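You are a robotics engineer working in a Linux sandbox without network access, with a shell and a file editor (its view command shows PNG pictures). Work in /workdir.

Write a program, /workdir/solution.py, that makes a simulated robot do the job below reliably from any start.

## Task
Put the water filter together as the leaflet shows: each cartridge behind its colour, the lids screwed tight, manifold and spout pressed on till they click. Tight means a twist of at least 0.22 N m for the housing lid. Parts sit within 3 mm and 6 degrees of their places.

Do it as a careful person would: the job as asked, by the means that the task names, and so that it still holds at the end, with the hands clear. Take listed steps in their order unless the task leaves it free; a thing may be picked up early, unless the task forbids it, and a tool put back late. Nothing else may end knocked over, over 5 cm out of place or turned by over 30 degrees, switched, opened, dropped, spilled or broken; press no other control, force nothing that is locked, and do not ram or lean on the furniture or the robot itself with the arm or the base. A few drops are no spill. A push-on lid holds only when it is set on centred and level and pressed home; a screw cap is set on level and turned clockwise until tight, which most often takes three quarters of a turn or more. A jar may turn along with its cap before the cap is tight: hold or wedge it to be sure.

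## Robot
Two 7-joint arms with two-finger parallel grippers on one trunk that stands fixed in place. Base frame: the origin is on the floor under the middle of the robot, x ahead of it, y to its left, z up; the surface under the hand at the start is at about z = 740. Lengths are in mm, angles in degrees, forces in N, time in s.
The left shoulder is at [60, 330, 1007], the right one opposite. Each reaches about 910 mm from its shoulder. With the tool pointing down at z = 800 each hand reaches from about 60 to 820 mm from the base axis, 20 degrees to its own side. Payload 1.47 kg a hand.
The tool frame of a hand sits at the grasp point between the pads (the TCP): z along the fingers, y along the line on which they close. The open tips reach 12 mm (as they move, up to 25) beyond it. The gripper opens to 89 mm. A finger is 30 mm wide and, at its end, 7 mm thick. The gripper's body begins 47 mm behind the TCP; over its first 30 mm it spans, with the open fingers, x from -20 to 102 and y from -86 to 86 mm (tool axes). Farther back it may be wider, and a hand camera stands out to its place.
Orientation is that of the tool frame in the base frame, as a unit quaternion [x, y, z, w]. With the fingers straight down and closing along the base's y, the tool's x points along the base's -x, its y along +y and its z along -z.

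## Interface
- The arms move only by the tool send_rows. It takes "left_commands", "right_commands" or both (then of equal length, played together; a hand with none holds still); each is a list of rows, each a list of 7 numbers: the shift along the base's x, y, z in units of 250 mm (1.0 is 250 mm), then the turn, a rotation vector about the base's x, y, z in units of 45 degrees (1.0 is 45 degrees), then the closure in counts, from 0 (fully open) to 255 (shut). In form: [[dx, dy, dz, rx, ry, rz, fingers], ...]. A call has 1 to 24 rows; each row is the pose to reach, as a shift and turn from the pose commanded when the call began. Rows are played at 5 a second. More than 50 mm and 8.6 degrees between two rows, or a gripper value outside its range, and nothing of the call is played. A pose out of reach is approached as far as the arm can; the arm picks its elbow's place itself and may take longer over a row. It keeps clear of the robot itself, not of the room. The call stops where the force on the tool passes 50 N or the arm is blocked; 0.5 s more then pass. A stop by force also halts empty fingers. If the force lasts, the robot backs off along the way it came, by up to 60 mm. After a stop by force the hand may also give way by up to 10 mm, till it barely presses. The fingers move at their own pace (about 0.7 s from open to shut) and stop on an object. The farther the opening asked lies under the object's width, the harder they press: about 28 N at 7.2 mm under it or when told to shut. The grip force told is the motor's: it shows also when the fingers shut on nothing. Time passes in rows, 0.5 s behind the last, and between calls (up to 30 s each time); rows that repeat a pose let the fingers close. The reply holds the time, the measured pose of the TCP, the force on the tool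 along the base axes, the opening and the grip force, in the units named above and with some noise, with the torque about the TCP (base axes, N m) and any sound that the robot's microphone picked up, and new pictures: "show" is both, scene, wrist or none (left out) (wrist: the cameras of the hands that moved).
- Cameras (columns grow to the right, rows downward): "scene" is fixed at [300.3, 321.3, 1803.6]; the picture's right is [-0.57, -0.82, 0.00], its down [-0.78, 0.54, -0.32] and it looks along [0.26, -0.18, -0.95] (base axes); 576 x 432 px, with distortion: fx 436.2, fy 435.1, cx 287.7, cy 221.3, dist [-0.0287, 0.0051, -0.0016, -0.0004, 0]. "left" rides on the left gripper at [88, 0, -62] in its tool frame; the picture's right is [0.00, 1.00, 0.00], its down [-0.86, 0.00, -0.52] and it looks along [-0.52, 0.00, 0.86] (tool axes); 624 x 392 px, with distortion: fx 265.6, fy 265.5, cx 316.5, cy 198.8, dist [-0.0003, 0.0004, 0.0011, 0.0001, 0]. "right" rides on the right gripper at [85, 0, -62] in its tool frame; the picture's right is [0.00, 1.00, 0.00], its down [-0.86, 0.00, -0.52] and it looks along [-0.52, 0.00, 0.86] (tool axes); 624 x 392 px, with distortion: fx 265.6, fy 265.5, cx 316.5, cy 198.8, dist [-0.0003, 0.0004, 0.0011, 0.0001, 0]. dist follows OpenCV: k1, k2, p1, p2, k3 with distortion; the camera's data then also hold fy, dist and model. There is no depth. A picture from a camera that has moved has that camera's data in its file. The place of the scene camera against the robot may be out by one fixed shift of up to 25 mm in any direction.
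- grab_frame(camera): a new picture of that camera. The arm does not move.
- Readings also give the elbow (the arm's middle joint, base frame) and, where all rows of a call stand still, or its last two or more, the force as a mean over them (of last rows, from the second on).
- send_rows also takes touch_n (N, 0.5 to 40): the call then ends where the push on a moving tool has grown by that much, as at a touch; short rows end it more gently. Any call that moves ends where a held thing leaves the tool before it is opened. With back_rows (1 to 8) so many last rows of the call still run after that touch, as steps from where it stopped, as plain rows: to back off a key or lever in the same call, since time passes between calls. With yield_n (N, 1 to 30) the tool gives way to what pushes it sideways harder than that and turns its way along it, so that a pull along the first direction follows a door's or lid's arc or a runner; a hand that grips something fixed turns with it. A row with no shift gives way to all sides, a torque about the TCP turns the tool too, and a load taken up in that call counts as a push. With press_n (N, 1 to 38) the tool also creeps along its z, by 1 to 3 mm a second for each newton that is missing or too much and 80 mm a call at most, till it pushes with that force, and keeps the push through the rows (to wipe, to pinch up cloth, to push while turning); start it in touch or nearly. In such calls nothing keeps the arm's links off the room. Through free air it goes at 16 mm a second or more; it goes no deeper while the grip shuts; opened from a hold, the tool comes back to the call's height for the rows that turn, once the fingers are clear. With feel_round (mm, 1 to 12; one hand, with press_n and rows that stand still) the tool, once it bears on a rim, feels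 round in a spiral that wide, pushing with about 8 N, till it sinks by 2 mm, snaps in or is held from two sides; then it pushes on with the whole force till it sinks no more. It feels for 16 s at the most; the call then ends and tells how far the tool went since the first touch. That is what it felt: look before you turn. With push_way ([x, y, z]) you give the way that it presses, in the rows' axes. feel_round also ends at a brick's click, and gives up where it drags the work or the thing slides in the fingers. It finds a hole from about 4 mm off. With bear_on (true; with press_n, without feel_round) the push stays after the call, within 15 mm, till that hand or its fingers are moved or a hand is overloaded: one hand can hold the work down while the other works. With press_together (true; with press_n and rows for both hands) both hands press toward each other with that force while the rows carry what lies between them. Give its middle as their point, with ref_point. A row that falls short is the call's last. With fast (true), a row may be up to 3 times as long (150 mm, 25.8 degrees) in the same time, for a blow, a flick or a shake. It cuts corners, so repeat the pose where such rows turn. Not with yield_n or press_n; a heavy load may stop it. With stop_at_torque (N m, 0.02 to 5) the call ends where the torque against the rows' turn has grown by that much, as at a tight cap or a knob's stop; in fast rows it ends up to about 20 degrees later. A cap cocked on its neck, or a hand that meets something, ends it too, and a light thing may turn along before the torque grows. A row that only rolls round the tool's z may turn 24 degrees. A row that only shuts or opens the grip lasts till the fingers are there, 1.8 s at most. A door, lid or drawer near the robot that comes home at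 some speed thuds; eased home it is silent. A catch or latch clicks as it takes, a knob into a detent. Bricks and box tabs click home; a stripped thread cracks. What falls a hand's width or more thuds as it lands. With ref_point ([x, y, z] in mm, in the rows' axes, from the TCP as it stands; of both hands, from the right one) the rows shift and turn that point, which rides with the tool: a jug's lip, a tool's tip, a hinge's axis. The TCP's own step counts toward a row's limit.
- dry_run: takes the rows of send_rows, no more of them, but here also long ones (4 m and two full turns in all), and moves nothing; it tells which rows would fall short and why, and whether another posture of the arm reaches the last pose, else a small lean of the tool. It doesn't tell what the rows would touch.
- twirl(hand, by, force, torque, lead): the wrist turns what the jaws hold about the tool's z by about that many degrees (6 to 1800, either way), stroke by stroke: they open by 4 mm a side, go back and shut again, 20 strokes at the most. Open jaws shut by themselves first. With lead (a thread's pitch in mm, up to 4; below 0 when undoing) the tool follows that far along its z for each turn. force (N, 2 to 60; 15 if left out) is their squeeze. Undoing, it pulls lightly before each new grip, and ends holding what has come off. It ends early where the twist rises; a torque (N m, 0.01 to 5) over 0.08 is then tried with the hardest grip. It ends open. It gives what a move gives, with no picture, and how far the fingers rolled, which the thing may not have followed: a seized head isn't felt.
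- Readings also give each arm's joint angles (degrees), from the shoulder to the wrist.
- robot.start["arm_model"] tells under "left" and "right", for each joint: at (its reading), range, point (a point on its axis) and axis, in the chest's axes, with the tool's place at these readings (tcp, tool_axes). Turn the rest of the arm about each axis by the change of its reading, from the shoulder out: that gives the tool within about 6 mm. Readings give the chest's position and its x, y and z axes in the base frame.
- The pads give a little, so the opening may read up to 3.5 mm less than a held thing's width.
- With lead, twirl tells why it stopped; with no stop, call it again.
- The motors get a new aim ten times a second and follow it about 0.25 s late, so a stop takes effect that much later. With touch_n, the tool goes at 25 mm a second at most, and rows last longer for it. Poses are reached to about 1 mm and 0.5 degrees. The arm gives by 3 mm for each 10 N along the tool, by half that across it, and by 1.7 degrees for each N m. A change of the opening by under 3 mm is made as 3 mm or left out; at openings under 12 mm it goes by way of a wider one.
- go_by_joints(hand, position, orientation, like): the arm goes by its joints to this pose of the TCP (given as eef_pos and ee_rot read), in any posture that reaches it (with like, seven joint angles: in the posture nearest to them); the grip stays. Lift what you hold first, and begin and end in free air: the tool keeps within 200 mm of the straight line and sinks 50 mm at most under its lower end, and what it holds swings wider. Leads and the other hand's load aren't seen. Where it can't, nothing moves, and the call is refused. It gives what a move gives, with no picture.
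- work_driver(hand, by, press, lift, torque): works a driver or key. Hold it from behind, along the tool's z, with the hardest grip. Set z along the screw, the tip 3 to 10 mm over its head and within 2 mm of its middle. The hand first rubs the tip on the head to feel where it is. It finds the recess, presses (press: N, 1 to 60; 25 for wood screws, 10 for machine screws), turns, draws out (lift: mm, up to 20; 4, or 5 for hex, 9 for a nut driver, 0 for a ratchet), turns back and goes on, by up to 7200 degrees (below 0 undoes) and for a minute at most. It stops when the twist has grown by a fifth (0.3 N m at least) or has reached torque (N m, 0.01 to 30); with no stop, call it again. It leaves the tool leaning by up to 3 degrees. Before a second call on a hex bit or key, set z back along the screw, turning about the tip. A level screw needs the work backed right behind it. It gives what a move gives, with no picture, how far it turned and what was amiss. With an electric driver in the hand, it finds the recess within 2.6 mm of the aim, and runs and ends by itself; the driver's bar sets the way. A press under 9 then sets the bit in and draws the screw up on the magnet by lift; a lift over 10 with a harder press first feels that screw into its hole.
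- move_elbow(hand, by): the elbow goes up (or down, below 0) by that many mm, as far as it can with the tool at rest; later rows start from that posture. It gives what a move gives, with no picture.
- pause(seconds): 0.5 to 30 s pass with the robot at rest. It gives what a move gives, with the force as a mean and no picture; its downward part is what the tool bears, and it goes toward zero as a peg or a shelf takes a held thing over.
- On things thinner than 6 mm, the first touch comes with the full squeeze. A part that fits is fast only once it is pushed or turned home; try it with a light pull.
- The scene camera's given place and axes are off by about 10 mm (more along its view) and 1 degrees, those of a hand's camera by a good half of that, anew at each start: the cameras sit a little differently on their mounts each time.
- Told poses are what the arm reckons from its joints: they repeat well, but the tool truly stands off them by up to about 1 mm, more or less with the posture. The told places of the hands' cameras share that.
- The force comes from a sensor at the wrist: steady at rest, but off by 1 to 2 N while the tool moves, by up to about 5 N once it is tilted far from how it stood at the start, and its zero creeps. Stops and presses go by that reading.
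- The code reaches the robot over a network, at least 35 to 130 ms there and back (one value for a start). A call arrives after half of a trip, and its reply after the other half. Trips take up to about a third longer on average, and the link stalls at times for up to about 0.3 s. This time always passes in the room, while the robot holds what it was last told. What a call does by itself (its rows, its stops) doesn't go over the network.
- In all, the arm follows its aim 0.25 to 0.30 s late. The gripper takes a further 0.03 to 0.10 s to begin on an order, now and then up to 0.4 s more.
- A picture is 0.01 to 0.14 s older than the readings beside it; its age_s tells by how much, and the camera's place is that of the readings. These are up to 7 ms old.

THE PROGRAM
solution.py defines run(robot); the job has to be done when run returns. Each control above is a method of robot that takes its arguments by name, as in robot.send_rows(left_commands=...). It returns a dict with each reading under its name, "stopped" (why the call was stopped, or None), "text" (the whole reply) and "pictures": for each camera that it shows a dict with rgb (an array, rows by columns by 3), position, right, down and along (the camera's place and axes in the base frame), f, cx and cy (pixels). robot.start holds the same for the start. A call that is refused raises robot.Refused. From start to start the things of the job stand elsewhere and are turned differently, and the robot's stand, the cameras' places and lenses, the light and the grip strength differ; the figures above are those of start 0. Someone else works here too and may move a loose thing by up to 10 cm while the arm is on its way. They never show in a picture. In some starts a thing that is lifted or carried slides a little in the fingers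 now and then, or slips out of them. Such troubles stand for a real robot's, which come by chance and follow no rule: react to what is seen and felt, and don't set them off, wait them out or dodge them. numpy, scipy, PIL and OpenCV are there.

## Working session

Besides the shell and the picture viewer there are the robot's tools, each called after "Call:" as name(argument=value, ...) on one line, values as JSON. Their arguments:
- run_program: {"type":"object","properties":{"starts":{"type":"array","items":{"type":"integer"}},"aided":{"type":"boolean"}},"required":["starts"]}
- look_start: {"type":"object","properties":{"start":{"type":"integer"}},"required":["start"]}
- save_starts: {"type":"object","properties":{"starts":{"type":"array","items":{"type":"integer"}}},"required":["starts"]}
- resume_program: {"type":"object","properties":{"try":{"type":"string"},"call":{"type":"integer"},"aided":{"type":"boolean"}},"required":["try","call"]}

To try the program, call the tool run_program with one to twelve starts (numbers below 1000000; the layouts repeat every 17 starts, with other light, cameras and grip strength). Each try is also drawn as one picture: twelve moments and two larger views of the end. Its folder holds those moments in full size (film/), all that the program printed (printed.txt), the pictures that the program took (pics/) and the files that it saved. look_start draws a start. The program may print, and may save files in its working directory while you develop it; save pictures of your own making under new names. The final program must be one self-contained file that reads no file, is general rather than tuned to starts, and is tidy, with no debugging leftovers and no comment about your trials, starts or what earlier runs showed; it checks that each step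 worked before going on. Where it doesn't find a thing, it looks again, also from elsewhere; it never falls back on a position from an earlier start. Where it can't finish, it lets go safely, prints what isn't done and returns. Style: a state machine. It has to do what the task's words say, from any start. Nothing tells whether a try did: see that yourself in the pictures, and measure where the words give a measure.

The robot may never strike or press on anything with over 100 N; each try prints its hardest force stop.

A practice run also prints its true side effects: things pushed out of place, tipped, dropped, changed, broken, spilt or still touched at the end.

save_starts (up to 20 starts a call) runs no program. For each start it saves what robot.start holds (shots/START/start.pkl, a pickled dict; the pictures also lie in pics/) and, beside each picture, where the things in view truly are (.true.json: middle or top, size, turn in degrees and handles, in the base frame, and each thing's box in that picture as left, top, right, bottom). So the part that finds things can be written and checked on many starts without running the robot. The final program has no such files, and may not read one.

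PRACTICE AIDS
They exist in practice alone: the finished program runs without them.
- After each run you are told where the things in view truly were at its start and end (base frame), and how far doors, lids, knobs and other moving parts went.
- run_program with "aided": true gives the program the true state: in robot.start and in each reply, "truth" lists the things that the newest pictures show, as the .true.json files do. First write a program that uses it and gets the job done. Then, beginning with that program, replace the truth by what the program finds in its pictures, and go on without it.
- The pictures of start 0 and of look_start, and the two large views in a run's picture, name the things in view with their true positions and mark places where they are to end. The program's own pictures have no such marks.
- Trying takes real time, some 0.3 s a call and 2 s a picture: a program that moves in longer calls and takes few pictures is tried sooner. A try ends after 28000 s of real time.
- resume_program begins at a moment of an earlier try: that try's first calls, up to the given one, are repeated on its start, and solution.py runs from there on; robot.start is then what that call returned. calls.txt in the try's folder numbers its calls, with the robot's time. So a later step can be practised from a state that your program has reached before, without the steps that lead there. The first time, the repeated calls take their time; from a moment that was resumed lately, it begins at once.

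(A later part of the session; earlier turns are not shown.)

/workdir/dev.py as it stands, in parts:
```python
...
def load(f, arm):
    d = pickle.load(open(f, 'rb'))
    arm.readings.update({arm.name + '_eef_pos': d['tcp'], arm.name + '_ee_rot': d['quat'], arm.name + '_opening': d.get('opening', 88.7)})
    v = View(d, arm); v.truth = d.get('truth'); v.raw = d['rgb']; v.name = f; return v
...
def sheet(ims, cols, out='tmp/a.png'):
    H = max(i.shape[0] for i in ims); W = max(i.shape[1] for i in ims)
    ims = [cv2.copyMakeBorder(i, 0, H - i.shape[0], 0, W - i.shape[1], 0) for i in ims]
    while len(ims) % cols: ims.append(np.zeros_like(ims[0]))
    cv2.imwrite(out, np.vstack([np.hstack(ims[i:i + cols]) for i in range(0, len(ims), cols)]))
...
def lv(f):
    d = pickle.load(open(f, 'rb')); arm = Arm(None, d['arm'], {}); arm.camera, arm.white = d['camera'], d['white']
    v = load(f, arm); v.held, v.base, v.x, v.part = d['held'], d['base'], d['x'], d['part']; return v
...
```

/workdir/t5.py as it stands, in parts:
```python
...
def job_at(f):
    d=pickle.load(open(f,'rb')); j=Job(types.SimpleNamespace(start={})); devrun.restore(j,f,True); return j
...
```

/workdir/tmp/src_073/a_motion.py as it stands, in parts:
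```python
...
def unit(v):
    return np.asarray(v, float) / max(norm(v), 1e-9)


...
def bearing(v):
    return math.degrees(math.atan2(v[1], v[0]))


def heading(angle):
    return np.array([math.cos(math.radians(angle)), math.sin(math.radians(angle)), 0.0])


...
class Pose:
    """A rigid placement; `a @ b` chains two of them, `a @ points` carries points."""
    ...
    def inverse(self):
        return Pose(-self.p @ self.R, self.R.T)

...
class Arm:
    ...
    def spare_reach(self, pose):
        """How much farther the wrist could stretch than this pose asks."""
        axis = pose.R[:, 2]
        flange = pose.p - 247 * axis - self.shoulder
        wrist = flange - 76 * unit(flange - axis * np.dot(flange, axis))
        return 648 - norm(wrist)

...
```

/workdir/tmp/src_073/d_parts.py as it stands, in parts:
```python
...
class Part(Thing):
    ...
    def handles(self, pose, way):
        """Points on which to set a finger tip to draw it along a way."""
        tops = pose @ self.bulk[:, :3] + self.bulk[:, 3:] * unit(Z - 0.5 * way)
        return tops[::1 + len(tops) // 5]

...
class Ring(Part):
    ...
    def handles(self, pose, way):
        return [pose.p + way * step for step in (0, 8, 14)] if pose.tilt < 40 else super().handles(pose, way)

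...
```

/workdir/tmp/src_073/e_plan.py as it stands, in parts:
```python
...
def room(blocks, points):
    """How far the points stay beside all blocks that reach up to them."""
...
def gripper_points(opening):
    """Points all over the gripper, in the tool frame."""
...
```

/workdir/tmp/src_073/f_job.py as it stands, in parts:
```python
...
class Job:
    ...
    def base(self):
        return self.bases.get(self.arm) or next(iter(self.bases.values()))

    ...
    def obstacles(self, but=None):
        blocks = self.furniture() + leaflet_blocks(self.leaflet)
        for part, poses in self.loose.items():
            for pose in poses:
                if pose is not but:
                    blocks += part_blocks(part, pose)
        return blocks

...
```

```bash
cd /workdir && for s in 70 72 80; do echo == $s; grep -v "^      " runs/074_start$s/log.txt | cut -c1-190 | head -70; done
```

```text
== 70
#0 0s survey [white cartridge on housing 1]
   {'white cartridge': [[598.0, 358.0, 746.0]], 'black cartridge': [[608.0, 293.0, 746.0]], 'orange cartridge': [[598.0, 443.0, 746.0]], 'sealing ring': [[629.0, 213.0, 754.0], [395.0, 413.0
#38 77s find [lid on housing 1]
   right [ 460.5 -260.8  746. ] err [ 0.5 -0.8  0.5] tilt 0.0/0
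#43 89s pick [lid on housing 1]
   tool [ 460.4 -260.9  775.2] lean [ 0. -0.  0.] twist 55 opening 55.2 held [ 0.2  0.  29.7]
#56 107s align [lid on housing 1]
   hold [ 0.2  0.  29.7] d [0. 0. 0.] [0. 0. 0.] before err [ 0.6 -0.9  0.6] tilt 0.1/0 after err [ 0.6 -0.9  0.6] tilt 0.1/0 0.98
#61 117s set_on [lid on housing 1]
   foot [-0.6  0.6  0. ]
#64 122s screw [lid on housing 1]
   #65 twirl stopped: the twist at the wrist rose to the torque asked for 907.0
#67 187s check [lid on housing 1]
   q 0.89 off [-0.1  0.1  0.4] err [ 1.  -0.1  0.9] tilt 0.3/0 high 330
#71 194s find [lid on housing 2]
   right [ 474.3 -354.9  746. ] err [ 0.3 -0.9  0.5] tilt 0.0/0
#75 202s pick [lid on housing 2]
   tool [ 474.3 -354.9  775.2] lean [ 0. -0.  0.] twist 42 opening 54.8 held [ 0.8  0.  31.7]
#88 220s align [lid on housing 2]
   hold [ 0.8  0.  31.7] d [0. 0. 0.] [0. 0. 0.] before err [ 1.4 -0.2  0.7] tilt 0.1/0 after err [ 1.4 -0.2  0.7] tilt 0.1/0 0.88
#96 235s set_on [lid on housing 2]
   foot [-0.   0.2 -0.6]
#99 239s screw [lid on housing 2]
   #100 twirl stopped: the twist at the wrist rose to the torque asked for 912.0
#102 304s check [lid on housing 2]
   q 0.93 off [-0.  -0.   0.4] err [ 0.6 -0.4  0.9] tilt 0.2/0 high 315
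#106 312s find [lid on housing 3]
   right [ 460.6 -177.7  746. ] err [ 0.6 -0.7  0.5] tilt 0.0/0
#110 320s pick [lid on housing 3]
   tool [ 460.6 -177.7  775.2] lean [ 0. -0.  0.] twist 36 opening 54.8 held [-0.1 -0.  29.5]
#120 336s align [lid on housing 3]
   hold [-0.1 -0.  29.5] d [0. 0. 0.] [0. 0. 0.] before err [ 0.2 -0.5  0.4] tilt 0.2/0 after err [ 0.2 -0.5  0.4] tilt 0.2/0 0.89
#127 346s set_on [lid on housing 3]
   foot [ 0.5 -0.  -0.1]
#130 350s screw [lid on housing 3]
   #131 twirl stopped: the twist at the wrist rose to the torque asked for 891.0
#133 414s check [lid on housing 3]
   q 0.89 off [ 0.2 -0.3  0.1] err [ 0.7 -1.1  0.6] tilt 0.2/0 high 131
#137 422s find [manifold]
   right [ 550.6 -261.5  746. ] err [ 0.6 -1.5  0. ] tilt 0.0/0
#143 433s pick [manifold]
   TROUBLE it is not where it was seen right [ 550.5 -261.3  826.5] 88.8
   > manifold: it is not where it was seen
#146 438s recover [manifold]
#148 442s find [manifold]
   TROUBLE it is not where it was seen right [ 550.5 -261.   959. ] 88.8
   > manifold: it is not where it was seen
#156 459s recover [manifold]
#158 470s find [manifold]
   right [ 488.1 -258.9  746. ] err [ 0.1 -0.9  0. ] tilt 0.0/0
#163 484s pick [manifold]
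   tool [ 488.1 -258.8  775.3] lean [ 0. -0.  0.] twist 105 opening 24.0 held [ 0.4  0.  29.5]
#173 499s align [manifold]
   DROPPED at [ 460.  -122.6  939.6] 8 25
   TROUBLE it slipped out of the fingers right [ 460.  -122.7  939.6] 0.0
   > manifold: it slipped out of the fingers
#176 504s recover [manifold]
#178 508s seek [manifold]
   loose [([482.0, -134.0, 776.0], 93, 'err [ 1.2 -0.5  0.4] tilt 92.7/93')]
#186 525s find [manifold]
   right [ 482.4 -134.1  776.8] err [ 1.4 -0.3  0.4] tilt 93.9/93
#195 565s pick [manifold]
   tool [ 465.7 -153.8  788.9] lean [ 8.1 -1.6  0. ] twist 96 opening 14.8 held [11.8 21.  15. ]
#209 597s align [manifold]
#209 597s hand_over [manifold]
   #212 posture left [106.0, -57.9, -74.0, 141.8, -30.8, 34.6, -128.4]
#217 621s put_down [manifold]
   #218 short , -94.5, 69.7, -70.6, 88.1, -34.3] left_elbow: [343.9, 300.0, 1091.0] left hand out of reach, approached as far as the arm can: row 20 (row 20: joint 1 at its end (1 is at the 
   #219 short , -94.7, 69.5, -70.5, 88.2, -34.4] left_elbow: [343.9, 300.0, 1091.0] left hand out of reach, approached as far as the arm can: row 1 (row 1: joint 1 at its end (1 is at the sh
   TROUBLE the arm did not get through left [590.8 -62.4 885.2] 24.0
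== 72
#0 0s survey [white cartridge on housing 1]
   #37 posture left [85.6, -23.6, -89.1, 95.8, -23.5, 85.1, -134.2]
   {'white cartridge': [[628.0, 340.0, 746.0]], 'black cartridge': [[642.0, 243.0, 746.0]], 'orange cartridge': [[631.0, 437.0, 746.0]], 'sealing ring': [[544.0, 523.0, 743.0], [731.0, 337.0
#38 82s find [lid on housing 1]
   left [ 506.1 -178.9  746. ] err [0.1 0.1 0.5] tilt 0.0/0
#42 94s pick [lid on housing 1]
   tool [ 506.  -178.9  775.2] lean [ 0. -0.  0.] twist 94 opening 55.2 held [-0.1  0.  29.2]
#55 114s align [lid on housing 1]
   hold [-0.1  0.  29.2] d [0. 0. 0.] [0. 0. 0.] before err [-0.5 -0.8 -7.1] tilt 0.2/0 after err [-0.5 -0.8 -7.1] tilt 0.2/0 0.34
#62 124s set_on [lid on housing 1]
   foot [ 0.3 -0.8 -1.6]
#64 128s screw [lid on housing 1]
   #65 twirl stopped: the twist at the wrist rose to the torque asked for 879.0
#67 202s check [lid on housing 1]
   q 0.63 off [-0.3  0.   0.6] err [-0.2 -0.2  1.1] tilt 0.4/0 high 359
#71 208s find [lid on housing 2]
   right [ 502.7 -344.2  746. ] err [-0.3  0.8  0.5] tilt 0.0/0
#76 220s pick [lid on housing 2]
   tool [ 502.8 -344.4  775.2] lean [ 0. -0.  0.] twist 43 opening 55.2 held [ 0.1 -0.  29.6]
#88 238s align [lid on housing 2]
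   hold [ 0.1 -0.  29.6] d [0. 0. 0.] [0. 0. 0.] before err [-0.6  0.3 -0.4] tilt 0.2/0 after err [-0.6  0.3 -0.4] tilt 0.2/0 0.89
#94 251s set_on [lid on housing 2]
   foot [-0.2 -0.4 -0.5]
#97 256s screw [lid on housing 2]
   #98 twirl stopped: the twist at the wrist rose to the torque asked for 900.0
#100 320s check [lid on housing 2]
   q 0.92 off [ 0.6 -0.2 -0. ] err [ 0.5 -0.   0.5] tilt 0.1/0 high 53
#104 328s find [lid on housing 3]
   right [ 504.5 -261.5  746. ] err [0.5 0.5 0.5] tilt 0.0/0
#106 332s pick [lid on housing 3]
   tool [ 504.7 -261.4  775.2] lean [ 0. -0.  0.] twist 39 opening 55.9 held [-0.1  0.  29.5]
#119 351s align [lid on housing 3]
   #120 heard thud ([-0.2, 0.3, 0.3], [-0.2, -0.1, -0.7])
   #120 send_rows stopped: stopped in row 11 (right hand): the held thing left the tool; the commanded pose is now the measured one 
   TROUBLE it slipped out of the fingers right [ 542.2 -124.8  940.8] 0.0
   > lid on housing 3: it slipped out of the fingers
#120 354s recover [lid on housing 3]
#122 358s seek [lid on housing 3]
   loose [([533.0, -165.0, 746.0], 0, 'err [-0.5  0.8  0.5] tilt 0.0/0')]
#130 374s find [lid on housing 3]
   right [ 533.5 -165.4  746. ] err [-0.5  0.6  0.5] tilt 0.0/0
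#133 393s pick [lid on housing 3]
   tool [ 533.4 -165.3  775.2] lean [ 0. -0.  0.] twist 169 opening 54.7 held [-1.3  0.  32.2]
#146 416s align [lid on housing 3]
   hold [-1.3  0.  32.2] d [0. 0. 0.] [0. 0. 0.] before err [ 0.5  0.4 -4.7] tilt 0.3/0 after err [ 0.5  0.4 -4.7] tilt 0.3/0 0.45
#154 431s set_on [lid on housing 3]
   foot [ 0.2 -0.3 -2.1]
#156 434s screw [lid on housing 3]
   #157 twirl stopped: the twist at the wrist rose to the torque asked for 1063.0
#159 512s check [lid on housing 3]
   q 0.93 off [ 0.2 -0.8  0.3] err [0.1 0.2 0.8] tilt 0.1/0 high 121
#164 523s find [manifold]
   right [ 594.3 -269.1  746. ] err [ 0.3 -5.1  0. ] tilt 0.0/0
#170 535s pick [manifold]
   tool [ 594.3 -268.9  775.3] lean [ 0. -0.  0.] twist 98 opening 24.0 held [ 0.8 -0.  28.8]
#183 554s align [manifold]
   DROPPED at [520.3  -7.3 939.8] 13 25
   TROUBLE it slipped out of the fingers right [520.3  -7.5 939.8] 0.0
   > manifold: it slipped out of the fingers
#186 560s recover [manifold]
#188 564s seek [manifold]
   loose [([595.0, -218.0, 746.0], 0, 'err [ 156.1 -199.5   11. ] tilt 0.0/113')]
#196 582s find [manifold]
   TROUBLE it is not where it was seen right [ 595.2 -219.2  960.1] 88.8
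   > manifold: it is not where it was seen
#205 621s recover [manifold]
#210 641s find [manifold]
   right [ 594.3 -269.1  746. ] err [ 155.3 -250.1   11. ] tilt 0.0/113
#210 641s sweep [manifold]
#218 656s find [manifold]
== 80
#0 0s survey [white cartridge on housing 1]
   #21 posture left [87.3, -21.3, -74.3, 103.2, -20.5, 83.5, -103.3]
   {'white cartridge': [[633.0, 442.0, 746.0]], 'black cartridge': [[622.0, 311.0, 746.0]], 'orange cartridge': [[765.0, 474.0, 740.0]], 'sealing ring': [[459.0, 391.0, 750.0], [730.0, 394.0
#38 77s find [lid on housing 1]
   left [ 527.1 -126.9  746. ] err [1.1 0.1 0.5] tilt 0.0/0
#44 92s pick [lid on housing 1]
   tool [ 527.1 -127.   775.2] lean [ 0. -0.  0.] twist 29 opening 56.2 held [ 0.4  0.  30.4]
#57 114s align [lid on housing 1]
   hold [ 0.4  0.  30.4] d [0. 0. 0.] [0. 0. 0.] before err [ 0.5  0.4 -0. ] tilt 0.3/0 after err [ 0.5  0.4 -0. ] tilt 0.3/0 0.91
#65 126s set_on [lid on housing 1]
   foot [-0.3  0.8 -0.4]
#68 130s screw [lid on housing 1]
   #69 twirl stopped: the twist at the wrist rose to the torque asked for 860.0
#71 203s check [lid on housing 1]
   q 0.89 off [0.6 0.5 0.5] err [0.6 0.1 1. ] tilt 0.2/0 high 295
#75 209s find [lid on housing 2]
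   #77 posture right [87.1, -21.7, -73.9, 103.4, -20.8, 83.3, -103.2]
   right [ 519.8 -304.   746. ] err [-0.2  0.   0.5] tilt 0.0/0
#80 220s pick [lid on housing 2]
   tool [ 520.1 -303.9  775.2] lean [ 0. -0.  0.] twist 48 opening 55.4 held [ 0.5 -0.  28.7]
#93 238s align [lid on housing 2]
   hold [ 0.5 -0.  28.7] d [0. 0. 0.] [0. 0. 0.] before err [0.8 0.2 0.1] tilt 0.1/0 after err [0.8 0.2 0.1] tilt 0.1/0 0.9
#101 252s set_on [lid on housing 2]
   foot [ 0.  -0.2 -0.1]
#104 257s screw [lid on housing 2]
   #105 twirl stopped: the twist at the wrist rose to the torque asked for 888.0
#107 322s check [lid on housing 2]
   q 0.65 off [-0.3 -0.   0.7] err [ 0.2 -0.1  0.2] tilt 0.3/0 high 345
#111 331s find [lid on housing 3]
   right [ 521.2 -223.7  746. ] err [0.2 0.3 0.5] tilt 0.0/0
#113 335s pick [lid on housing 3]
   tool [ 521.2 -223.6  775.2] lean [ 0. -0.  0.] twist 28 opening 55.4 held [ 0.7  0.  29.6]
#125 352s align [lid on housing 3]
   hold [ 0.7  0.  29.6] d [0. 0. 0.] [0. 0. 0.] before err [ 0.2  0.1 -4.6] tilt 0.2/1 after err [ 0.2  0.1 -4.6] tilt 0.2/1 0.46
#132 362s set_on [lid on housing 3]
   foot [ 0.1  0.3 -1.7]
#134 366s screw [lid on housing 3]
#137 434s check [lid on housing 3]
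   q 0.61 off [-0.4 -0.2  1.4] err [0.5 0.4 0.9] tilt 0.2/0 high 32
#142 445s regrip [lid on housing 3]
#151 457s screw [lid on housing 3]
   #152 twirl stopped: the twist at the wrist rose to the torque asked for 117.0
#154 475s check [lid on housing 3]
   q 0.69 off [-0.2 -0.3  0.5] err [0.3 0.1 1. ] tilt 0.6/0 high 24
#158 482s find [manifold]
   right [ 592.1 -216.3  746. ] err [ 0.1 -0.3  0. ] tilt 0.0/0
#162 489s pick [manifold]
   tool [ 592.4 -216.5  775.3] lean [ 0. -0.  0.] twist 102 opening 24.2 held [-0.  -0.  29.9]
#175 509s align [manifold]
   #177 heard thud ([-0.7, -0.2, -0.7], [0.0, 0.3, -0.2])
   DROPPED at [493.3  78.7 889.3] 16 24
   TROUBLE it slipped out of the fingers right [493.2  78.7 889.4] 0.0
   > manifold: it slipped out of the fingers
#178 516s recover [manifold]
#180 520s seek [manifold]
   loose [([481.0, 99.0, 740.0], 0, 'err [ 1.2 -0.2  0. ] tilt 0.0/0'), ([479.0, 140.0, 739.0], 6, 'err [ 1.1 41.6 -1.3] tilt 5.8/0')]
#189 541s find [manifold]
   left [481.4  98.9 740. ] err [ 1.4 -0.1  0. ] tilt 0.0/0
#192 575s pick [manifold]
   TROUBLE the fingers met something on their way down left [481.6  96.2 797.3] 32.8
   > manifold: the fingers met something on their way down
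#204 595s recover [manifold]
#206 598s find [manifold]
   left [480.9  98.5 740. ] err [ 0.9 -0.5  0. ] tilt 0.0/0
#208 603s pick [manifold]
   TROUBLE the fingers met something on their way down left [481.3  96.5 797.1] 32.8
   > manifold: the fingers met something on their way down
#220 622s recover [manifold]
#222 626s find [manifold]
   left [480.9  98.6 740. ] err [ 0.9 -0.4  0. ] tilt 0.0/0
```

```bash
cd /workdir && cat src/b_vision.py | sed -n 1,210p; cat dev.py; cat t5.py; cat tr.py
```

```text
from src.a_motion import *  # dev


def box_corners(low, high):
    return np.array(list(itertools.product(*zip(low, high))), float)


def gripper_pieces(opening):
    """The gripper and the wrist as convex pieces in the tool frame: fingers and their links first."""
    half, tip = opening / 2, tip_length(opening)
    elbow = np.interp(opening, [0, 44, 88], [50, 71, 87]), -np.interp(opening, [0, 44, 88], [40, 48, 70])
    pieces = []
    for side in (1, -1):
        flip = np.array([1, side, 1])
        pieces.append(flip * box_corners([-15, half, tip - 10], [15, half + 7, tip]))
        pieces.append(flip * box_corners([-15, half, tip - 42], [15, half + 14, tip - 10]))
        pieces.append(flip * np.array([(x, *corner) for x in (-12, 12) for corner in
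                                       ((half + 15, tip - 40), elbow, (50, elbow[1] - 25), (half - 2, -47),
                                        (half, tip - 40))]))
    pieces.append(box_corners([-30, -54, -160], [32, 54, -47]))
    pieces.append(box_corners([74, -14, -100], [112, 14, -62]))
    pieces.append(box_corners([-58, -18, -120], [-30, 18, -80]))
    pieces.append(box_corners([-50, -50, -330], [50, 50, -160]))
    return pieces


# ---------------------------------------------------------------------------------------------
# Pictures
# ---------------------------------------------------------------------------------------------

def ramp(x, low, high):
    return np.clip((x - low) / (high - low), 0, 1)


class View:
    """A hand camera's picture, with the tool's pose when it was taken."""

    def __init__(self, picture, arm):
        self.arm = arm
        axes = np.array([picture['right'], picture['down'], picture['along']], float).T
        self.tool = Pose(arm.pose.p, Rotation.from_matrix(axes @ CAMERA.R.T).as_matrix())
        self.rgb = cv2.GaussianBlur(np.asarray(picture['rgb'], np.float32), (0, 0), 0.6)
        self.focus = np.array([picture['f'], picture.get('fy', picture['f'])], float)
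        self.middle = np.array([picture['cx'], picture['cy']], float)
        self.distortion = np.array(picture.get('dist', np.zeros(5)), float)
        self.clear = np.zeros(self.rgb.shape[:2], np.float32)       # 1 where the room is in sight
        self.clear[3:-3, 3:-3] = 1
        for piece in gripper_pieces(arm.opening)[:6]:
            self.hide(arm.camera.inverse() @ piece)

    @property
    def camera(self):
        return self.tool @ self.arm.camera

    def pixels(self, points):
        """Where points given in the camera's frame show in the picture."""
        depth = np.maximum(points[..., 2], 1.0)
        x, y = np.clip(points[..., 0] / depth, -3, 3), np.clip(points[..., 1] / depth, -3, 3)
        k1, k2, p1, p2, _ = self.distortion
        r2 = x * x + y * y
        scale = 1 + r2 * (k1 + k2 * r2)
        return np.stack([x * scale + 2 * p1 * x * y + p2 * (r2 + 2 * x * x),
                         y * scale + 2 * p2 * x * y + p1 * (r2 + 2 * y * y)], -1) * self.focus + self.middle

    def project(self, points):
        return self.pixels(self.camera.inverse() @ points)

    def sample(self, image, pixels):
        flat = pixels.reshape(-1, 2).astype(np.float32)
        padded = np.resize(flat, (-(-len(flat) // 512), 512, 2))
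        values = cv2.remap(image, padded, None, cv2.INTER_LINEAR)
        return values.reshape(-1, *image.shape[2:])[:len(flat)].reshape(pixels.shape[:-1] + image.shape[2:])

    def maps(self):
        """How far each pixel is of each colour, from 0 to 1."""
        rgb = cv2.GaussianBlur(self.rgb, (0, 0), 0.5) / self.arm.white + 0.02
        light = rgb[..., 1]
        r, b = np.log(rgb[..., 0] / light), np.log(rgb[..., 2] / light)
        tint = np.hypot(r + 0.02, b - 0.03)
        red = ramp(r + b, 0.2, 0.55) * ramp(rgb[..., 0], 0.1, 0.2)
        grey = np.log(light)
        return {'red': cv2.dilate(red, np.ones((3, 3))),
                'redness': (self.rgb / self.arm.white) @ np.float32([150, -250, 100]),
                'tealness': (self.rgb / self.arm.white) @ np.float32([-150, 150, 0]),
                'orange': ramp(-b, 0.25, 0.4) * ramp(r, 0.15, 0.25),
                'blue': ramp(b, 0.12, 0.25) * ramp(-r, 0.15, 0.3),
                'bluish': cv2.dilate(ramp(b, 0.06, 0.12) * ramp(b - r, 0.15, 0.3), np.ones((3, 3))),
                'teal': ramp(-r - np.abs(b), 0.06, 0.14),
                'white': ramp(-tint, -0.14, -0.09) * ramp(light, 0.36, 0.5),
                'black': ramp(-tint, -0.25, -0.15) * ramp(-light, -0.7, -0.58),
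                'slate': cv2.dilate(cv2.blur(ramp(b - r, 0.02, 0.07) * ramp(-tint, -0.16, -0.11), (3, 3)),
                                    np.ones((5, 5))),
                'hole': ramp(cv2.dilate(grey, np.ones((9, 9))) - grey, 0.25, 0.6),
                'metal': cv2.dilate(ramp(cv2.morphologyEx(grey, cv2.MORPH_GRADIENT, np.ones((5, 5))), 0.15, 0.35)
                                    * ramp(r, -0.12, -0.04) * ramp(-np.abs(b), -0.25, -0.15), np.ones((5, 5))),
                'vivid': (self.rgb / self.arm.white) @ np.float32([[80, 300, 0], [80, -300, -300], [80, 0, 300]]),
                'rgb': self.rgb}

    def hide(self, corners):
        """Rules out what lies behind a convex thing, given in the camera's frame."""
        hull = cv2.convexHull(self.pixels(corners).astype(np.int32))
        cv2.fillConvexPoly(self.clear, hull, 0)
        cv2.polylines(self.clear, [hull], True, 0, 5)


def look(arm):
    """A picture, taken after a still row so that the arm is at rest."""
    return View(arm.stay(show='wrist')['pictures'][arm.name], arm)


def level_grid(middle, radius, step):
    """Points on a level square; rows run along y and columns along x."""
    span = np.arange(-radius, radius + step / 2, step)
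    return middle + span[None, :, None] * X + span[:, None, None] * Y


# ---------------------------------------------------------------------------------------------
# Fitting outlines to edges
# ---------------------------------------------------------------------------------------------
# An outline is an array with one row for each point: its place, and the way the edge runs there.

def circle(middle, radius, count=32, facing=0.0, spread=180.0):
    angles = np.radians(facing + spread * (2 * (np.arange(count) + 0.5) / count - 1))
    c, s = np.cos(angles), np.sin(angles)
    return np.c_[np.add(middle, radius * np.c_[c, s, 0 * c]), -s, c, 0 * c]


def line(a, b, count=8):
    return np.c_[np.linspace(a, b, count), np.tile(unit(np.subtract(b, a)), (count, 1))]


def flanks(foot, radius, height, eye, count=8):
    """The two lines along which an upright cylinder is seen to end."""
    way = eye - foot
    half = math.degrees(math.acos(min(radius / max(norm(way[:2]), 1e-6), 1.0)))
    ends = [foot + radius * heading(bearing(way) + sign * half) for sign in (1, -1)]
    return np.vstack([line(end, end + Z * height, count) for end in ends])


def cylinder(radius, height, eye):
    """The border of an upright cylinder against what lies behind it."""
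    ends = [circle(Z * z, radius, 12, bearing(eye) + 180 * beyond, 65)
            for z, beyond in ((0, eye[2] < 0), (height, eye[2] > height))]
    return np.vstack([*ends, flanks(Z * 5, radius, height - 10, eye, round(height / 7))])


def find_edges(view, place, outline, reach, signal):
    """The strongest edge within `reach` pixels of each outline point.

    A signal of one channel counts only where it is higher to the left of the outline.
    """
    points = outline[:, :3]
    at = view.pixels(place @ points)
    along = view.pixels(place @ (points + 0.1 * outline[:, 3:])) - at
    along /= np.maximum(np.linalg.norm(along, axis=1, keepdims=True), 1e-9)
    across = along[:, ::-1] * [-1, 1]
    offsets = np.arange(-reach - 1, reach + 1.01, 0.5)
    spots = at[:, None] + offsets[:, None] * across[:, None]
    profile = sum(view.sample(view.maps[signal], spots + k * along[:, None]) for k in (-1, 0, 1)) / 3
    profile = profile.reshape(len(at), len(offsets), -1)
    fall = profile[:, :-2] - profile[:, 2:]
    slope = fall[..., 0] if fall.shape[2] == 1 else np.linalg.norm(fall, axis=2)
    before, here, after = slope[:, :-2], slope[:, 1:-1], slope[:, 2:]
    offsets = offsets[2:-2]
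    worth = here * ((here >= before) & (here > after)) * np.exp(-0.7 * (offsets / reach) ** 2)
    rows, best = np.arange(len(at)), worth.argmax(1)
    before, here, after = before[rows, best], here[rows, best], after[rows, best]
    offset = offsets[best] + 0.25 * (after - before) / np.maximum(2 * here - before - after, 1e-6)
    seen = view.sample(view.clear, at) > 0.5
    found = seen & (worth[rows, best] > 2.5)
    return points[found], (at + offset[:, None] * across)[found], across[found], seen.sum()


def fit(placing, spread, outline, views, reaches=(5, 3, 2, 1.5), signal='rgb'):
    """Adjusts some unknowns until an outline lies on the pictures' edges.

    placing(x, view) is the thing's pose in that view's camera, spread the doubt of each unknown
    and outline(eye) the thing's edges as seen from a point in its own frame. Gives the unknowns
    and the share of the outline that lies on an edge.
    """
    spread = np.array(spread, float)
    free = np.eye(len(spread))[spread > 0] * spread
    y = np.zeros(len(free))

    def misses(y):
        return np.concatenate([((view.pixels(placing(y @ free, view) @ points) - at) * across).sum(1)
                               for view, (points, at, across, _) in zip(views, edges)])

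    for reach in reaches:
        places = [placing(y @ free, view) for view in views]
        edges = [find_edges(view, place, outline(place.inverse().p), reach, signal)
                 for view, place in zip(views, places)]
        scale = 0.25 * reach
        for _ in range(5):
            miss = misses(y)
            slopes = np.array([misses(y + 1e-3 * e) - miss for e in np.eye(len(y))]) / 1e-3
            weighted = slopes / (1 + (miss / scale) ** 2)
            y = y - np.linalg.solve(weighted @ slopes.T + np.eye(len(y)), weighted @ miss + y)
    seen = sum(edge[3] for edge in edges)
    return y @ free, np.sum(np.abs(misses(y)) < 0.7) / max(seen, 30)


def refine(pose, spread, outline, views, **options):
    """Fits the pose of a thing at rest."""
    step, quality = fit(lambda x, view: view.camera.inverse() @ pose.nudged(x), spread, outline, views, **options)
    return pose.nudged(step), quality
import pickle, glob, os, time
from src.f_job import *
DATA = {8: 'runs/019_start8', **{s: f'runs/020_start{s}' for s in (1, 3, 6, 9, 11, 12, 14)}}
def load(f, arm):
    d = pickle.load(open(f, 'rb'))
    arm.readings.update({arm.name + '_eef_pos': d['tcp'], arm.name + '_ee_rot': d['quat'], arm.name + '_opening': d.get('opening', 88.7)})
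    v = View(d, arm); v.truth = d.get('truth'); v.raw = d['rgb']; v.name = f; return v
def true(v, name): return [t for t in v.truth if name in t['name']]
def draw(v, pts, sc=3, pad=15, box=None, col=(0, 255, 255), cam=False):
    uv = v.pixels(pts[:, :3]) if cam else v.project(pts[:, :3])
    lo = np.clip(uv.min(0) - pad, 0, [600, 370]).astype(int); hi = np.clip(uv.max(0) + pad, lo + 10, [624, 392]).astype(int)
    if box: lo, hi = np.array(box[:2]), np.array(box[2:])
    im = cv2.resize(np.clip(v.raw[lo[1]:hi[1], lo[0]:hi[0], ::-1] * 1.3, 0, 255).astype(np.uint8), None, fx=sc, fy=sc, interpolation=cv2.INTER_CUBIC)
    for u in uv: cv2.circle(im, tuple(int(k) for k in ((u - lo + .5) * sc - .5)), 1, col, -1)
    return np.ascontiguousarray(im[::-1, ::-1])
def sheet(ims, cols, out='tmp/a.png'):
    H = max(i.shape[0] for i in ims); W = max(i.shape[1] for i in ims)
    ims = [cv2.copyMakeBorder(i, 0, H - i.shape[0], 0, W - i.shape[1], 0) for i in ims]
    while len(ims) % cols: ims.append(np.zeros_like(ims[0]))
    cv2.imwrite(out, np.vstack([np.hstack(ims[i:i + cols]) for i in range(0, len(ims), cols)]))
def shown(pose, outline, v):
    return pose @ outline(pose.inverse() @ v.camera.p)[:, :3]
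def rect(v, O, A, B, ar, br, sc=4, grid=10):
    a = np.arange(ar[0], ar[1], 1 / sc); b = np.arange(br[1], br[0], -1 / sc)
    P = np.array(O, float) + a[None, :, None] * np.array(A, float) + b[:, None, None] * np.array(B, float)
    uv = v.project(P).astype(np.float32)
    im = np.ascontiguousarray(np.clip(cv2.remap(v.raw, uv, None, cv2.INTER_CUBIC)[:, :, ::-1] * 1.3, 0, 255).astype(np.uint8))
    for t in range(int(np.ceil(ar[0] / grid) * grid), ar[1], grid):
        x = int((t - ar[0]) * sc); cv2.putText(im, str(t), (x - 10, 10), 0, 0.35, (0, 255, 255), 1)
        for w in range(int(np.ceil(br[0] / grid) * grid), br[1], grid):
            y = int((br[1] - w) * sc); cv2.drawMarker(im, (x, y), (0, 0, 255), cv2.MARKER_CROSS, 3, 1); cv2.putText(im, str(w), (0, y + 4), 0, 0.35, (0, 255, 255), 1)
    return im
def setup(s, h):
    cal = pickle.load(open('tmp/cal.pk', 'rb')); arm = Arm(None, h, {}); arm.camera, base = cal[s, h][:2]
    if len(cal[s, h]) > 2: arm.white = cal[s, h][2]
    return arm, base, lambda n: load(f'{DATA[s]}/{h[0]}_{n}.pkl', arm)
def tpose(t, z): return Pose([*t['centre'][:2], z], turn(Z * t['yaw']))
_T = {}
def true(v, name):
    d = os.path.dirname(v.name)
    if d not in _T: _T[d] = pickle.load(open(d + '/r_sp1.pkl', 'rb'))['truth'] if os.path.exists(d + '/r_sp1.pkl') else None
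    return [t for t in _T[d] or v.truth if name in t['name']]
def dims(model, g0, gs, pose, spread, views, signal):
    g0 = np.array(g0, float); gs = np.array(gs, float); g = g0.copy(); sp = np.array(spread, float)
    for reach in (4, 2, 1.5):
        obs = []
        for v in views:
            pl = v.camera.inverse() @ pose; eye = pl.inverse().p; o = model(g, eye)
            p, at, ac, _ = find_edges(v, pl, o, reach, signal); obs.append((eye, [np.flatnonzero((o[:, :3] == q).all(1))[0] for q in p], at, ac))
        r = lambda y: np.concatenate([((v.project(pose.nudged(y[:6] * sp) @ model(g0 + y[6:] * gs, e)[i, :3]) - at) * ac).sum(1) for v, (e, i, at, ac) in zip(views, obs)] + [y * .2])
        sol = least_squares(r, np.zeros(6 + len(g0)), loss='cauchy', f_scale=.4); pose = pose.nudged(sol.x[:6] * sp); g = g0 + sol.x[6:] * gs
    return g, pose, np.mean(abs(sol.fun) < .7)
np.set_printoptions(suppress=True, linewidth=200)
def lv(f):
    d = pickle.load(open(f, 'rb')); arm = Arm(None, d['arm'], {}); arm.camera, arm.white = d['camera'], d['white']
    v = load(f, arm); v.held, v.base, v.x, v.part = d['held'], d['base'], d['x'], d['part']; return v
def now(v, name): return [t for t in v.truth if name in t['name']]
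from dev import *
import devrun, types
def job_at(f):
    d=pickle.load(open(f,'rb')); j=Job(types.SimpleNamespace(start={})); devrun.restore(j,f,True); return j
if __name__=='__main__':
  ims=[]
  for r,pat in (('033_start10','j01[6-9]*_pick'),('033_start13','j02*_pick'),('033_start2','j01[5-6]*_pick')):
    f=sorted(glob.glob(f'runs/{r}/{pat}.pk'))[-1]; j=job_at(f)
    for p in j.loose[j.ring]:
        print(r,p.p.round(),round(p.tilt),'high',round(bearing(-p.R[:,2])),'in tray',(j.trays[j.left].inverse()@p.p).round(),[ (lambda g:g and round(g[0]))(j.plan_grip(a,p)) for a in (j.left,j.right)])
    n=int(f.split('/j')[1][:4]); v=lv([g for g in sorted(glob.glob(f'runs/{r}/v*find_sealing.pkl')) if int(g.split('/v')[1][:4])<=n][-2]); ims.append(np.ascontiguousarray(v.raw[::-1,::-1,::-1]))
  sheet(ims,3)
import sys, glob, pickle
run = sys.argv[1]; names = sys.argv[2:]; last = {}
for f in sorted(glob.glob(f'runs/{run}/v*.pkl')):
    d = pickle.load(open(f, 'rb'))
    for t in d['truth'] or []:
        if any(n in t['name'] for n in names):
            v = [round(x) for x in (*t['centre'], t['yaw'], t['tilt'])]
            if t['name'] not in last or max(abs(a - b) for a, b in zip(v, last[t['name']])) > 1: print(f.split('/')[-1], t['name'], v); last[t['name']] = v
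```

```bash
cd /workdir && ls runs/074_start72/ | sed -n '/018[0-9]\|019[0-9]/p' | tr '\n' ' '; python tr.py 074_start72 manifold; grep -n "drag" runs/074_start80/log.txt | head -3; ls runs/074_start80/j*drag* | head -2; python - <<'E'
import pickle,glob
for f in sorted(glob.glob('runs/074_start70/j02[01]*.pk'))+sorted(glob.glob('runs/074_start70/j022*.pk')):
    r=pickle.load(open(f,'rb'))['readings']; print(f, r['left_joint angles'], r['left_eef_pos'], r['right_joint angles'])
E
python - <<'E'
from dev import *
ims=[]
for f in sorted(glob.glob('runs/074_start72/v*seek_manifold.pkl'))[:4]:
    v=lv(f); ims.append(np.ascontiguousarray(v.raw[::-1,::-1,::-1]))
sheet(ims,2)
E
```

```text
j0183_align.pk j0186_recover.pk j0188_seek.pk j0196_find.pk v0190_seek_manifold.pkl v0192_seek_manifold.pkl v0194_seek_manifold.pkl v0196_seek_manifold.pkl v0199_find_manifold.pkl v0005_survey_white.pkl pipe manifold [594, -264, 767, -91, 0]
v0190_seek_manifold.pkl pipe manifold [439, -19, 756, -97, 113]
78:#240 658s drag [manifold]
85:#244 669s drag [manifold]
92:#248 679s drag [manifold]
runs/074_start80/j0240_drag.pk
runs/074_start80/j0244_drag.pk
runs/074_start70/j0209_align.pk [39.5, -53.1, -44.0, 125.6, -33.7, 96.6, -83.2] [330.8, 500.1, 1070.4] [30.2, 1.9, -9.1, 136.6, 12.0, 37.5, -95.3]
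runs/074_start70/j0209_hand_over.pk [39.5, -53.1, -44.0, 125.6, -33.7, 96.6, -83.2] [330.8, 500.1, 1070.4] [30.2, 1.9, -9.1, 136.6, 12.0, 37.5, -95.3]
runs/074_start70/j0217_put_down.pk [113.9, -53.9, -81.2, 141.8, -32.4, 26.6, -127.2] [413.9, 10.3, 956.2] [16.9, -39.9, -33.9, 127.3, -21.0, 88.0, -97.5]
runs/074_start70/j0219_recover.pk [175.5, -72.5, -94.7, 69.5, -70.5, 88.2, -34.4] [590.8, -62.4, 885.2] [16.9, -39.8, -33.8, 127.3, -21.0, 88.0, -97.3]
runs/074_start70/j0220_put_down.pk [175.5, -72.5, -93.1, 68.7, -70.9, 89.6, -34.7] [591.7, -61.4, 895.0] [16.9, -39.8, -33.8, 127.3, -21.0, 88.0, -97.3]
runs/074_start70/j0221_recover.pk [175.2, -75.4, -92.0, 69.6, -74.0, 89.3, -32.9] [593.4, -61.9, 877.6] [16.9, -39.8, -33.8, 127.3, -21.0, 88.0, -97.3]
runs/074_start70/j0222_put_down.pk [175.3, -73.2, -93.5, 68.9, -71.5, 88.9, -33.6] [594.9, -59.9, 887.6] [16.9, -39.8, -33.8, 127.3, -21.0, 88.0, -97.3]
runs/074_start70/j0223_recover.pk [175.5, -75.6, -92.9, 68.9, -74.2, 89.1, -32.0] [597.3, -59.2, 869.9] [16.9, -39.8, -33.8, 127.3, -21.0, 88.0, -97.3]
runs/074_start70/j0224_put_down.pk [175.5, -74.8, -92.4, 68.5, -73.7, 89.9, -32.4] [597.3, -57.8, 879.9] [16.9, -39.8, -33.8, 127.3, -21.0, 88.0, -97.3]
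runs/074_start70/j0225_recover.pk [175.4, -75.6, -93.1, 68.7, -74.1, 88.9, -31.9] [598.8, -58.0, 869.1] [16.9, -39.8, -33.8, 127.3, -21.0, 88.0, -97.3]
runs/074_start70/j0226_put_down.pk [175.6, -74.6, -93.0, 68.1, -73.2, 89.6, -32.3] [599.7, -56.6, 879.1] [16.9, -39.8, -33.8, 127.3, -21.0, 88.0, -97.3]
runs/074_start70/j0227_recover.pk [175.3, -75.2, -93.5, 68.7, -73.6, 88.6, -31.5] [600.1, -57.1, 870.0] [16.9, -39.8, -33.8, 127.3, -21.0, 88.0, -97.3]
runs/074_start70/j0228_put_down.pk [175.3, -74.5, -93.1, 68.3, -73.0, 89.3, -31.9] [600.6, -55.3, 879.2] [16.9, -39.8, -33.8, 127.3, -21.0, 88.0, -97.3]
runs/074_start70/j0229_recover.pk [175.1, -75.0, -93.8, 69.1, -73.8, 88.3, -31.0] [601.3, -55.5, 869.5] [16.9, -39.8, -33.8, 127.3, -21.0, 88.0, -97.3]
```

View /workdir/tmp/a.png

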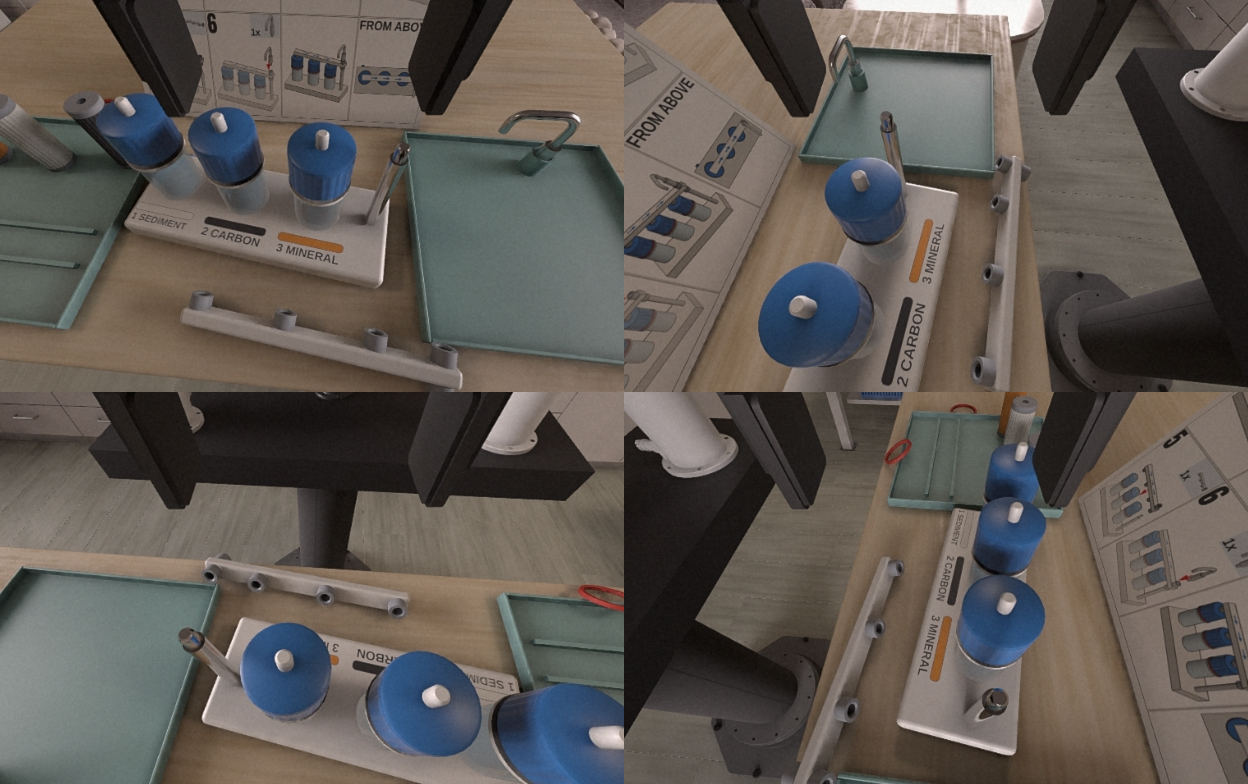

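```bash
cd /workdir && cat t16.py; cat ed.py; python - <<'E'
from t5 import *
j=job_at('runs/074_start80/j0240_drag.pk')
p=j.chosen; print(j.base.inverse()@p.p, bearing((j.base.inverse()@p).R[:,0]), j.arm.name, j.base.p)
arm,part,pose=j.arm,j.part,p
blocks, skin, hand = np.array(j.obstacles(but=pose)), pose @ part.skin, gripper_points(0)
skin[:, 2] = max(skin[:, 2].min(), TABLE) + 8
def worth(way):
    spare = arm.spare_reach(Pose(pose.p + way, DOWN))
    return (sum(room(blocks, skin + way * share) for share in (0.2, 0.5, 0.8)) + min(0, spare - 30) / 2 + 3 * min(0, spare + 90))
way = max((50 * heading(angle) for angle in range(0, 360, 15)), key=worth); print(way, part.handles(pose, unit(way)), [q.p for q in j.loose[part]])
E
sed -n 70,100p runs/074_start80/log.txt | cut -c1-150
```

```text
# fallen-part regression: job.note on saved groups of four views
from dev import *
import t5, t9, sys
from multiprocessing import Pool
def groups(pats, names):
    for d in sorted(sum((glob.glob(f'runs/{p}') for p in pats), [])):
        js=sorted(glob.glob(d+'/j*.pk')); num=lambda f:int(os.path.basename(f)[1:5]); seen=collections.Counter()
        for j in js:
            st=j.split('_')[-1][:-3]
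            if st not in ('seek','sweep','find'): continue
            nxt=min([num(g) for g in js if num(g)>num(j)],default=9999)
            fs=[f for f in sorted(glob.glob(d+f'/v*_{st}_*')) if num(j)<num(f)<=nxt]
            fs=fs[:4] if st=='sweep' else fs[-4:]
            if len(fs)<4 or fs[0].split('_')[-1][:-4] not in names: continue
            name=fs[0].split('_')[-1][:-4]; key=t9.P[name][1]
            T={tuple(t['centre']):t for f in fs for t in pickle.load(open(f,'rb'))['truth'] or [] if key in t['name'] and t['tilt']>5 and t['centre'][2]>700}
            k=(st,tuple(sorted(tuple(np.round(np.array(c)/8)) for c in T)))
            seen[k]+=1
            if T and seen[k]==1: yield j,st,fs,name,T
def one(a):
    j,st,fs,name,T=a; vs=[lv(f) for f in fs]; job=t5.job_at(j); job.arm=getattr(job,vs[0].arm.name)
    part={'spout':job.spout,'lid':job.lid,'sealing':job.ring,'manifold':job.manifold,'white':job.cartridges[0],'black':job.cartridges[1],'orange':job.cartridges[2]}[name]
    job.loose[part]=[]; mid=np.mean([v.tool.p for v in vs],0); t0=time.time()
    F=job.note(part,vs,*{'seek':(mid,250),'find':(mid,140),'sweep':([600,300*job.arm.side],420)}[st],fallen=True)
    c0={'lid':[0,0,26.5],'spout':[33,0,49.3],'manifold':[0,0,21]}.get(name,part.centre)
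    return f"{j[5:]} {name} {[(c,t['tilt'],round(norm((c-mid)[:2]))) for c,t in T.items()]} {time.time()-t0:.0f}s {[(min(round(norm(p@c0-c)) for c in T),round(p.tilt)) for p in F]}"
if __name__=='__main__':
    with Pool(2) as P:
        for r in P.imap(one,list(groups(sys.argv[1].split(','),sys.argv[2:]))): print(r,flush=True)
def sub(f, a, b):
    f = [g for g in __import__('glob').glob('/workdir/src/%s_*.py' % f)][0] if len(f) == 1 else f
    t = open(f).read(); assert t.count(a) == 1, (f, a, t.count(a)); open(f, 'w').write(t.replace(a, b))
def cut(f, a, z, b):
    f = [g for g in __import__('glob').glob('/workdir/src/%s_*.py' % f)][0] if len(f) == 1 else f
    t = open(f).read(); assert t.count(a) == 1, (f, a, t.count(a)); i = t.index(a); j = t.index(z, i + 1) if z else len(t); open(f, 'w').write(t[:i] + b + t[j:])
[ -2.2 -82.1   0. ] -0.6006762364034336 left [563.3  96.  740. ]
[-50.   0.   0.] [[489.5 213.8 768.5]
 [488.3 144.9 768.5]
 [487.1  75.9 768.5]
 [485.9   6.9 768.5]] [array([481.2,  98.9, 740. ]), array([481.1, 129.5, 740. ])]
   left [480.9  98.6 740. ] err [ 0.9 -0.4  0. ] tilt 0.0/0
#224 630s pick [manifold]
   TROUBLE the fingers met something on their way down left [481.6  96.3 797.4] 32.8
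   > manifold: the fingers met something on their way down
#236 649s recover [manifold]
#238 652s find [manifold]
   left [481.2  98.9 740. ] err [ 1.2 -0.1  0. ] tilt 0.0/0
#240 658s pick [manifold]
#240 658s drag [manifold]
   TROUBLE there is no way to grip it left [481.1  98.5 876.1] 88.5
   > manifold: there is no way to grip it
#240 658s recover [manifold]
#242 666s find [manifold]
   left [480.9  98.8 740. ] err [ 0.9 -0.2  0. ] tilt 0.0/0
#244 669s pick [manifold]
#244 669s drag [manifold]
   TROUBLE there is no way to grip it left [481.   99.7 923.8] 88.5
   > manifold: there is no way to grip it
#244 669s recover [manifold]
#246 677s find [manifold]
   left [481.2  98.7 740. ] err [ 1.2 -0.3  0. ] tilt 0.0/0
#248 679s pick [manifold]
#248 679s drag [manifold]
   TROUBLE there is no way to grip it left [480.9  98.7 875.8] 88.5
   > manifold: there is no way to grip it
#248 679s recover [manifold]
#250 688s find [manifold]
   left [481.1  98.9 740. ] err [ 1.1 -0.1  0. ] tilt 0.0/0
#252 690s pick [manifold]
#252 690s drag [manifold]
   TROUBLE there is no way to grip it left [481.2  98.7 924.6] 88.5
```

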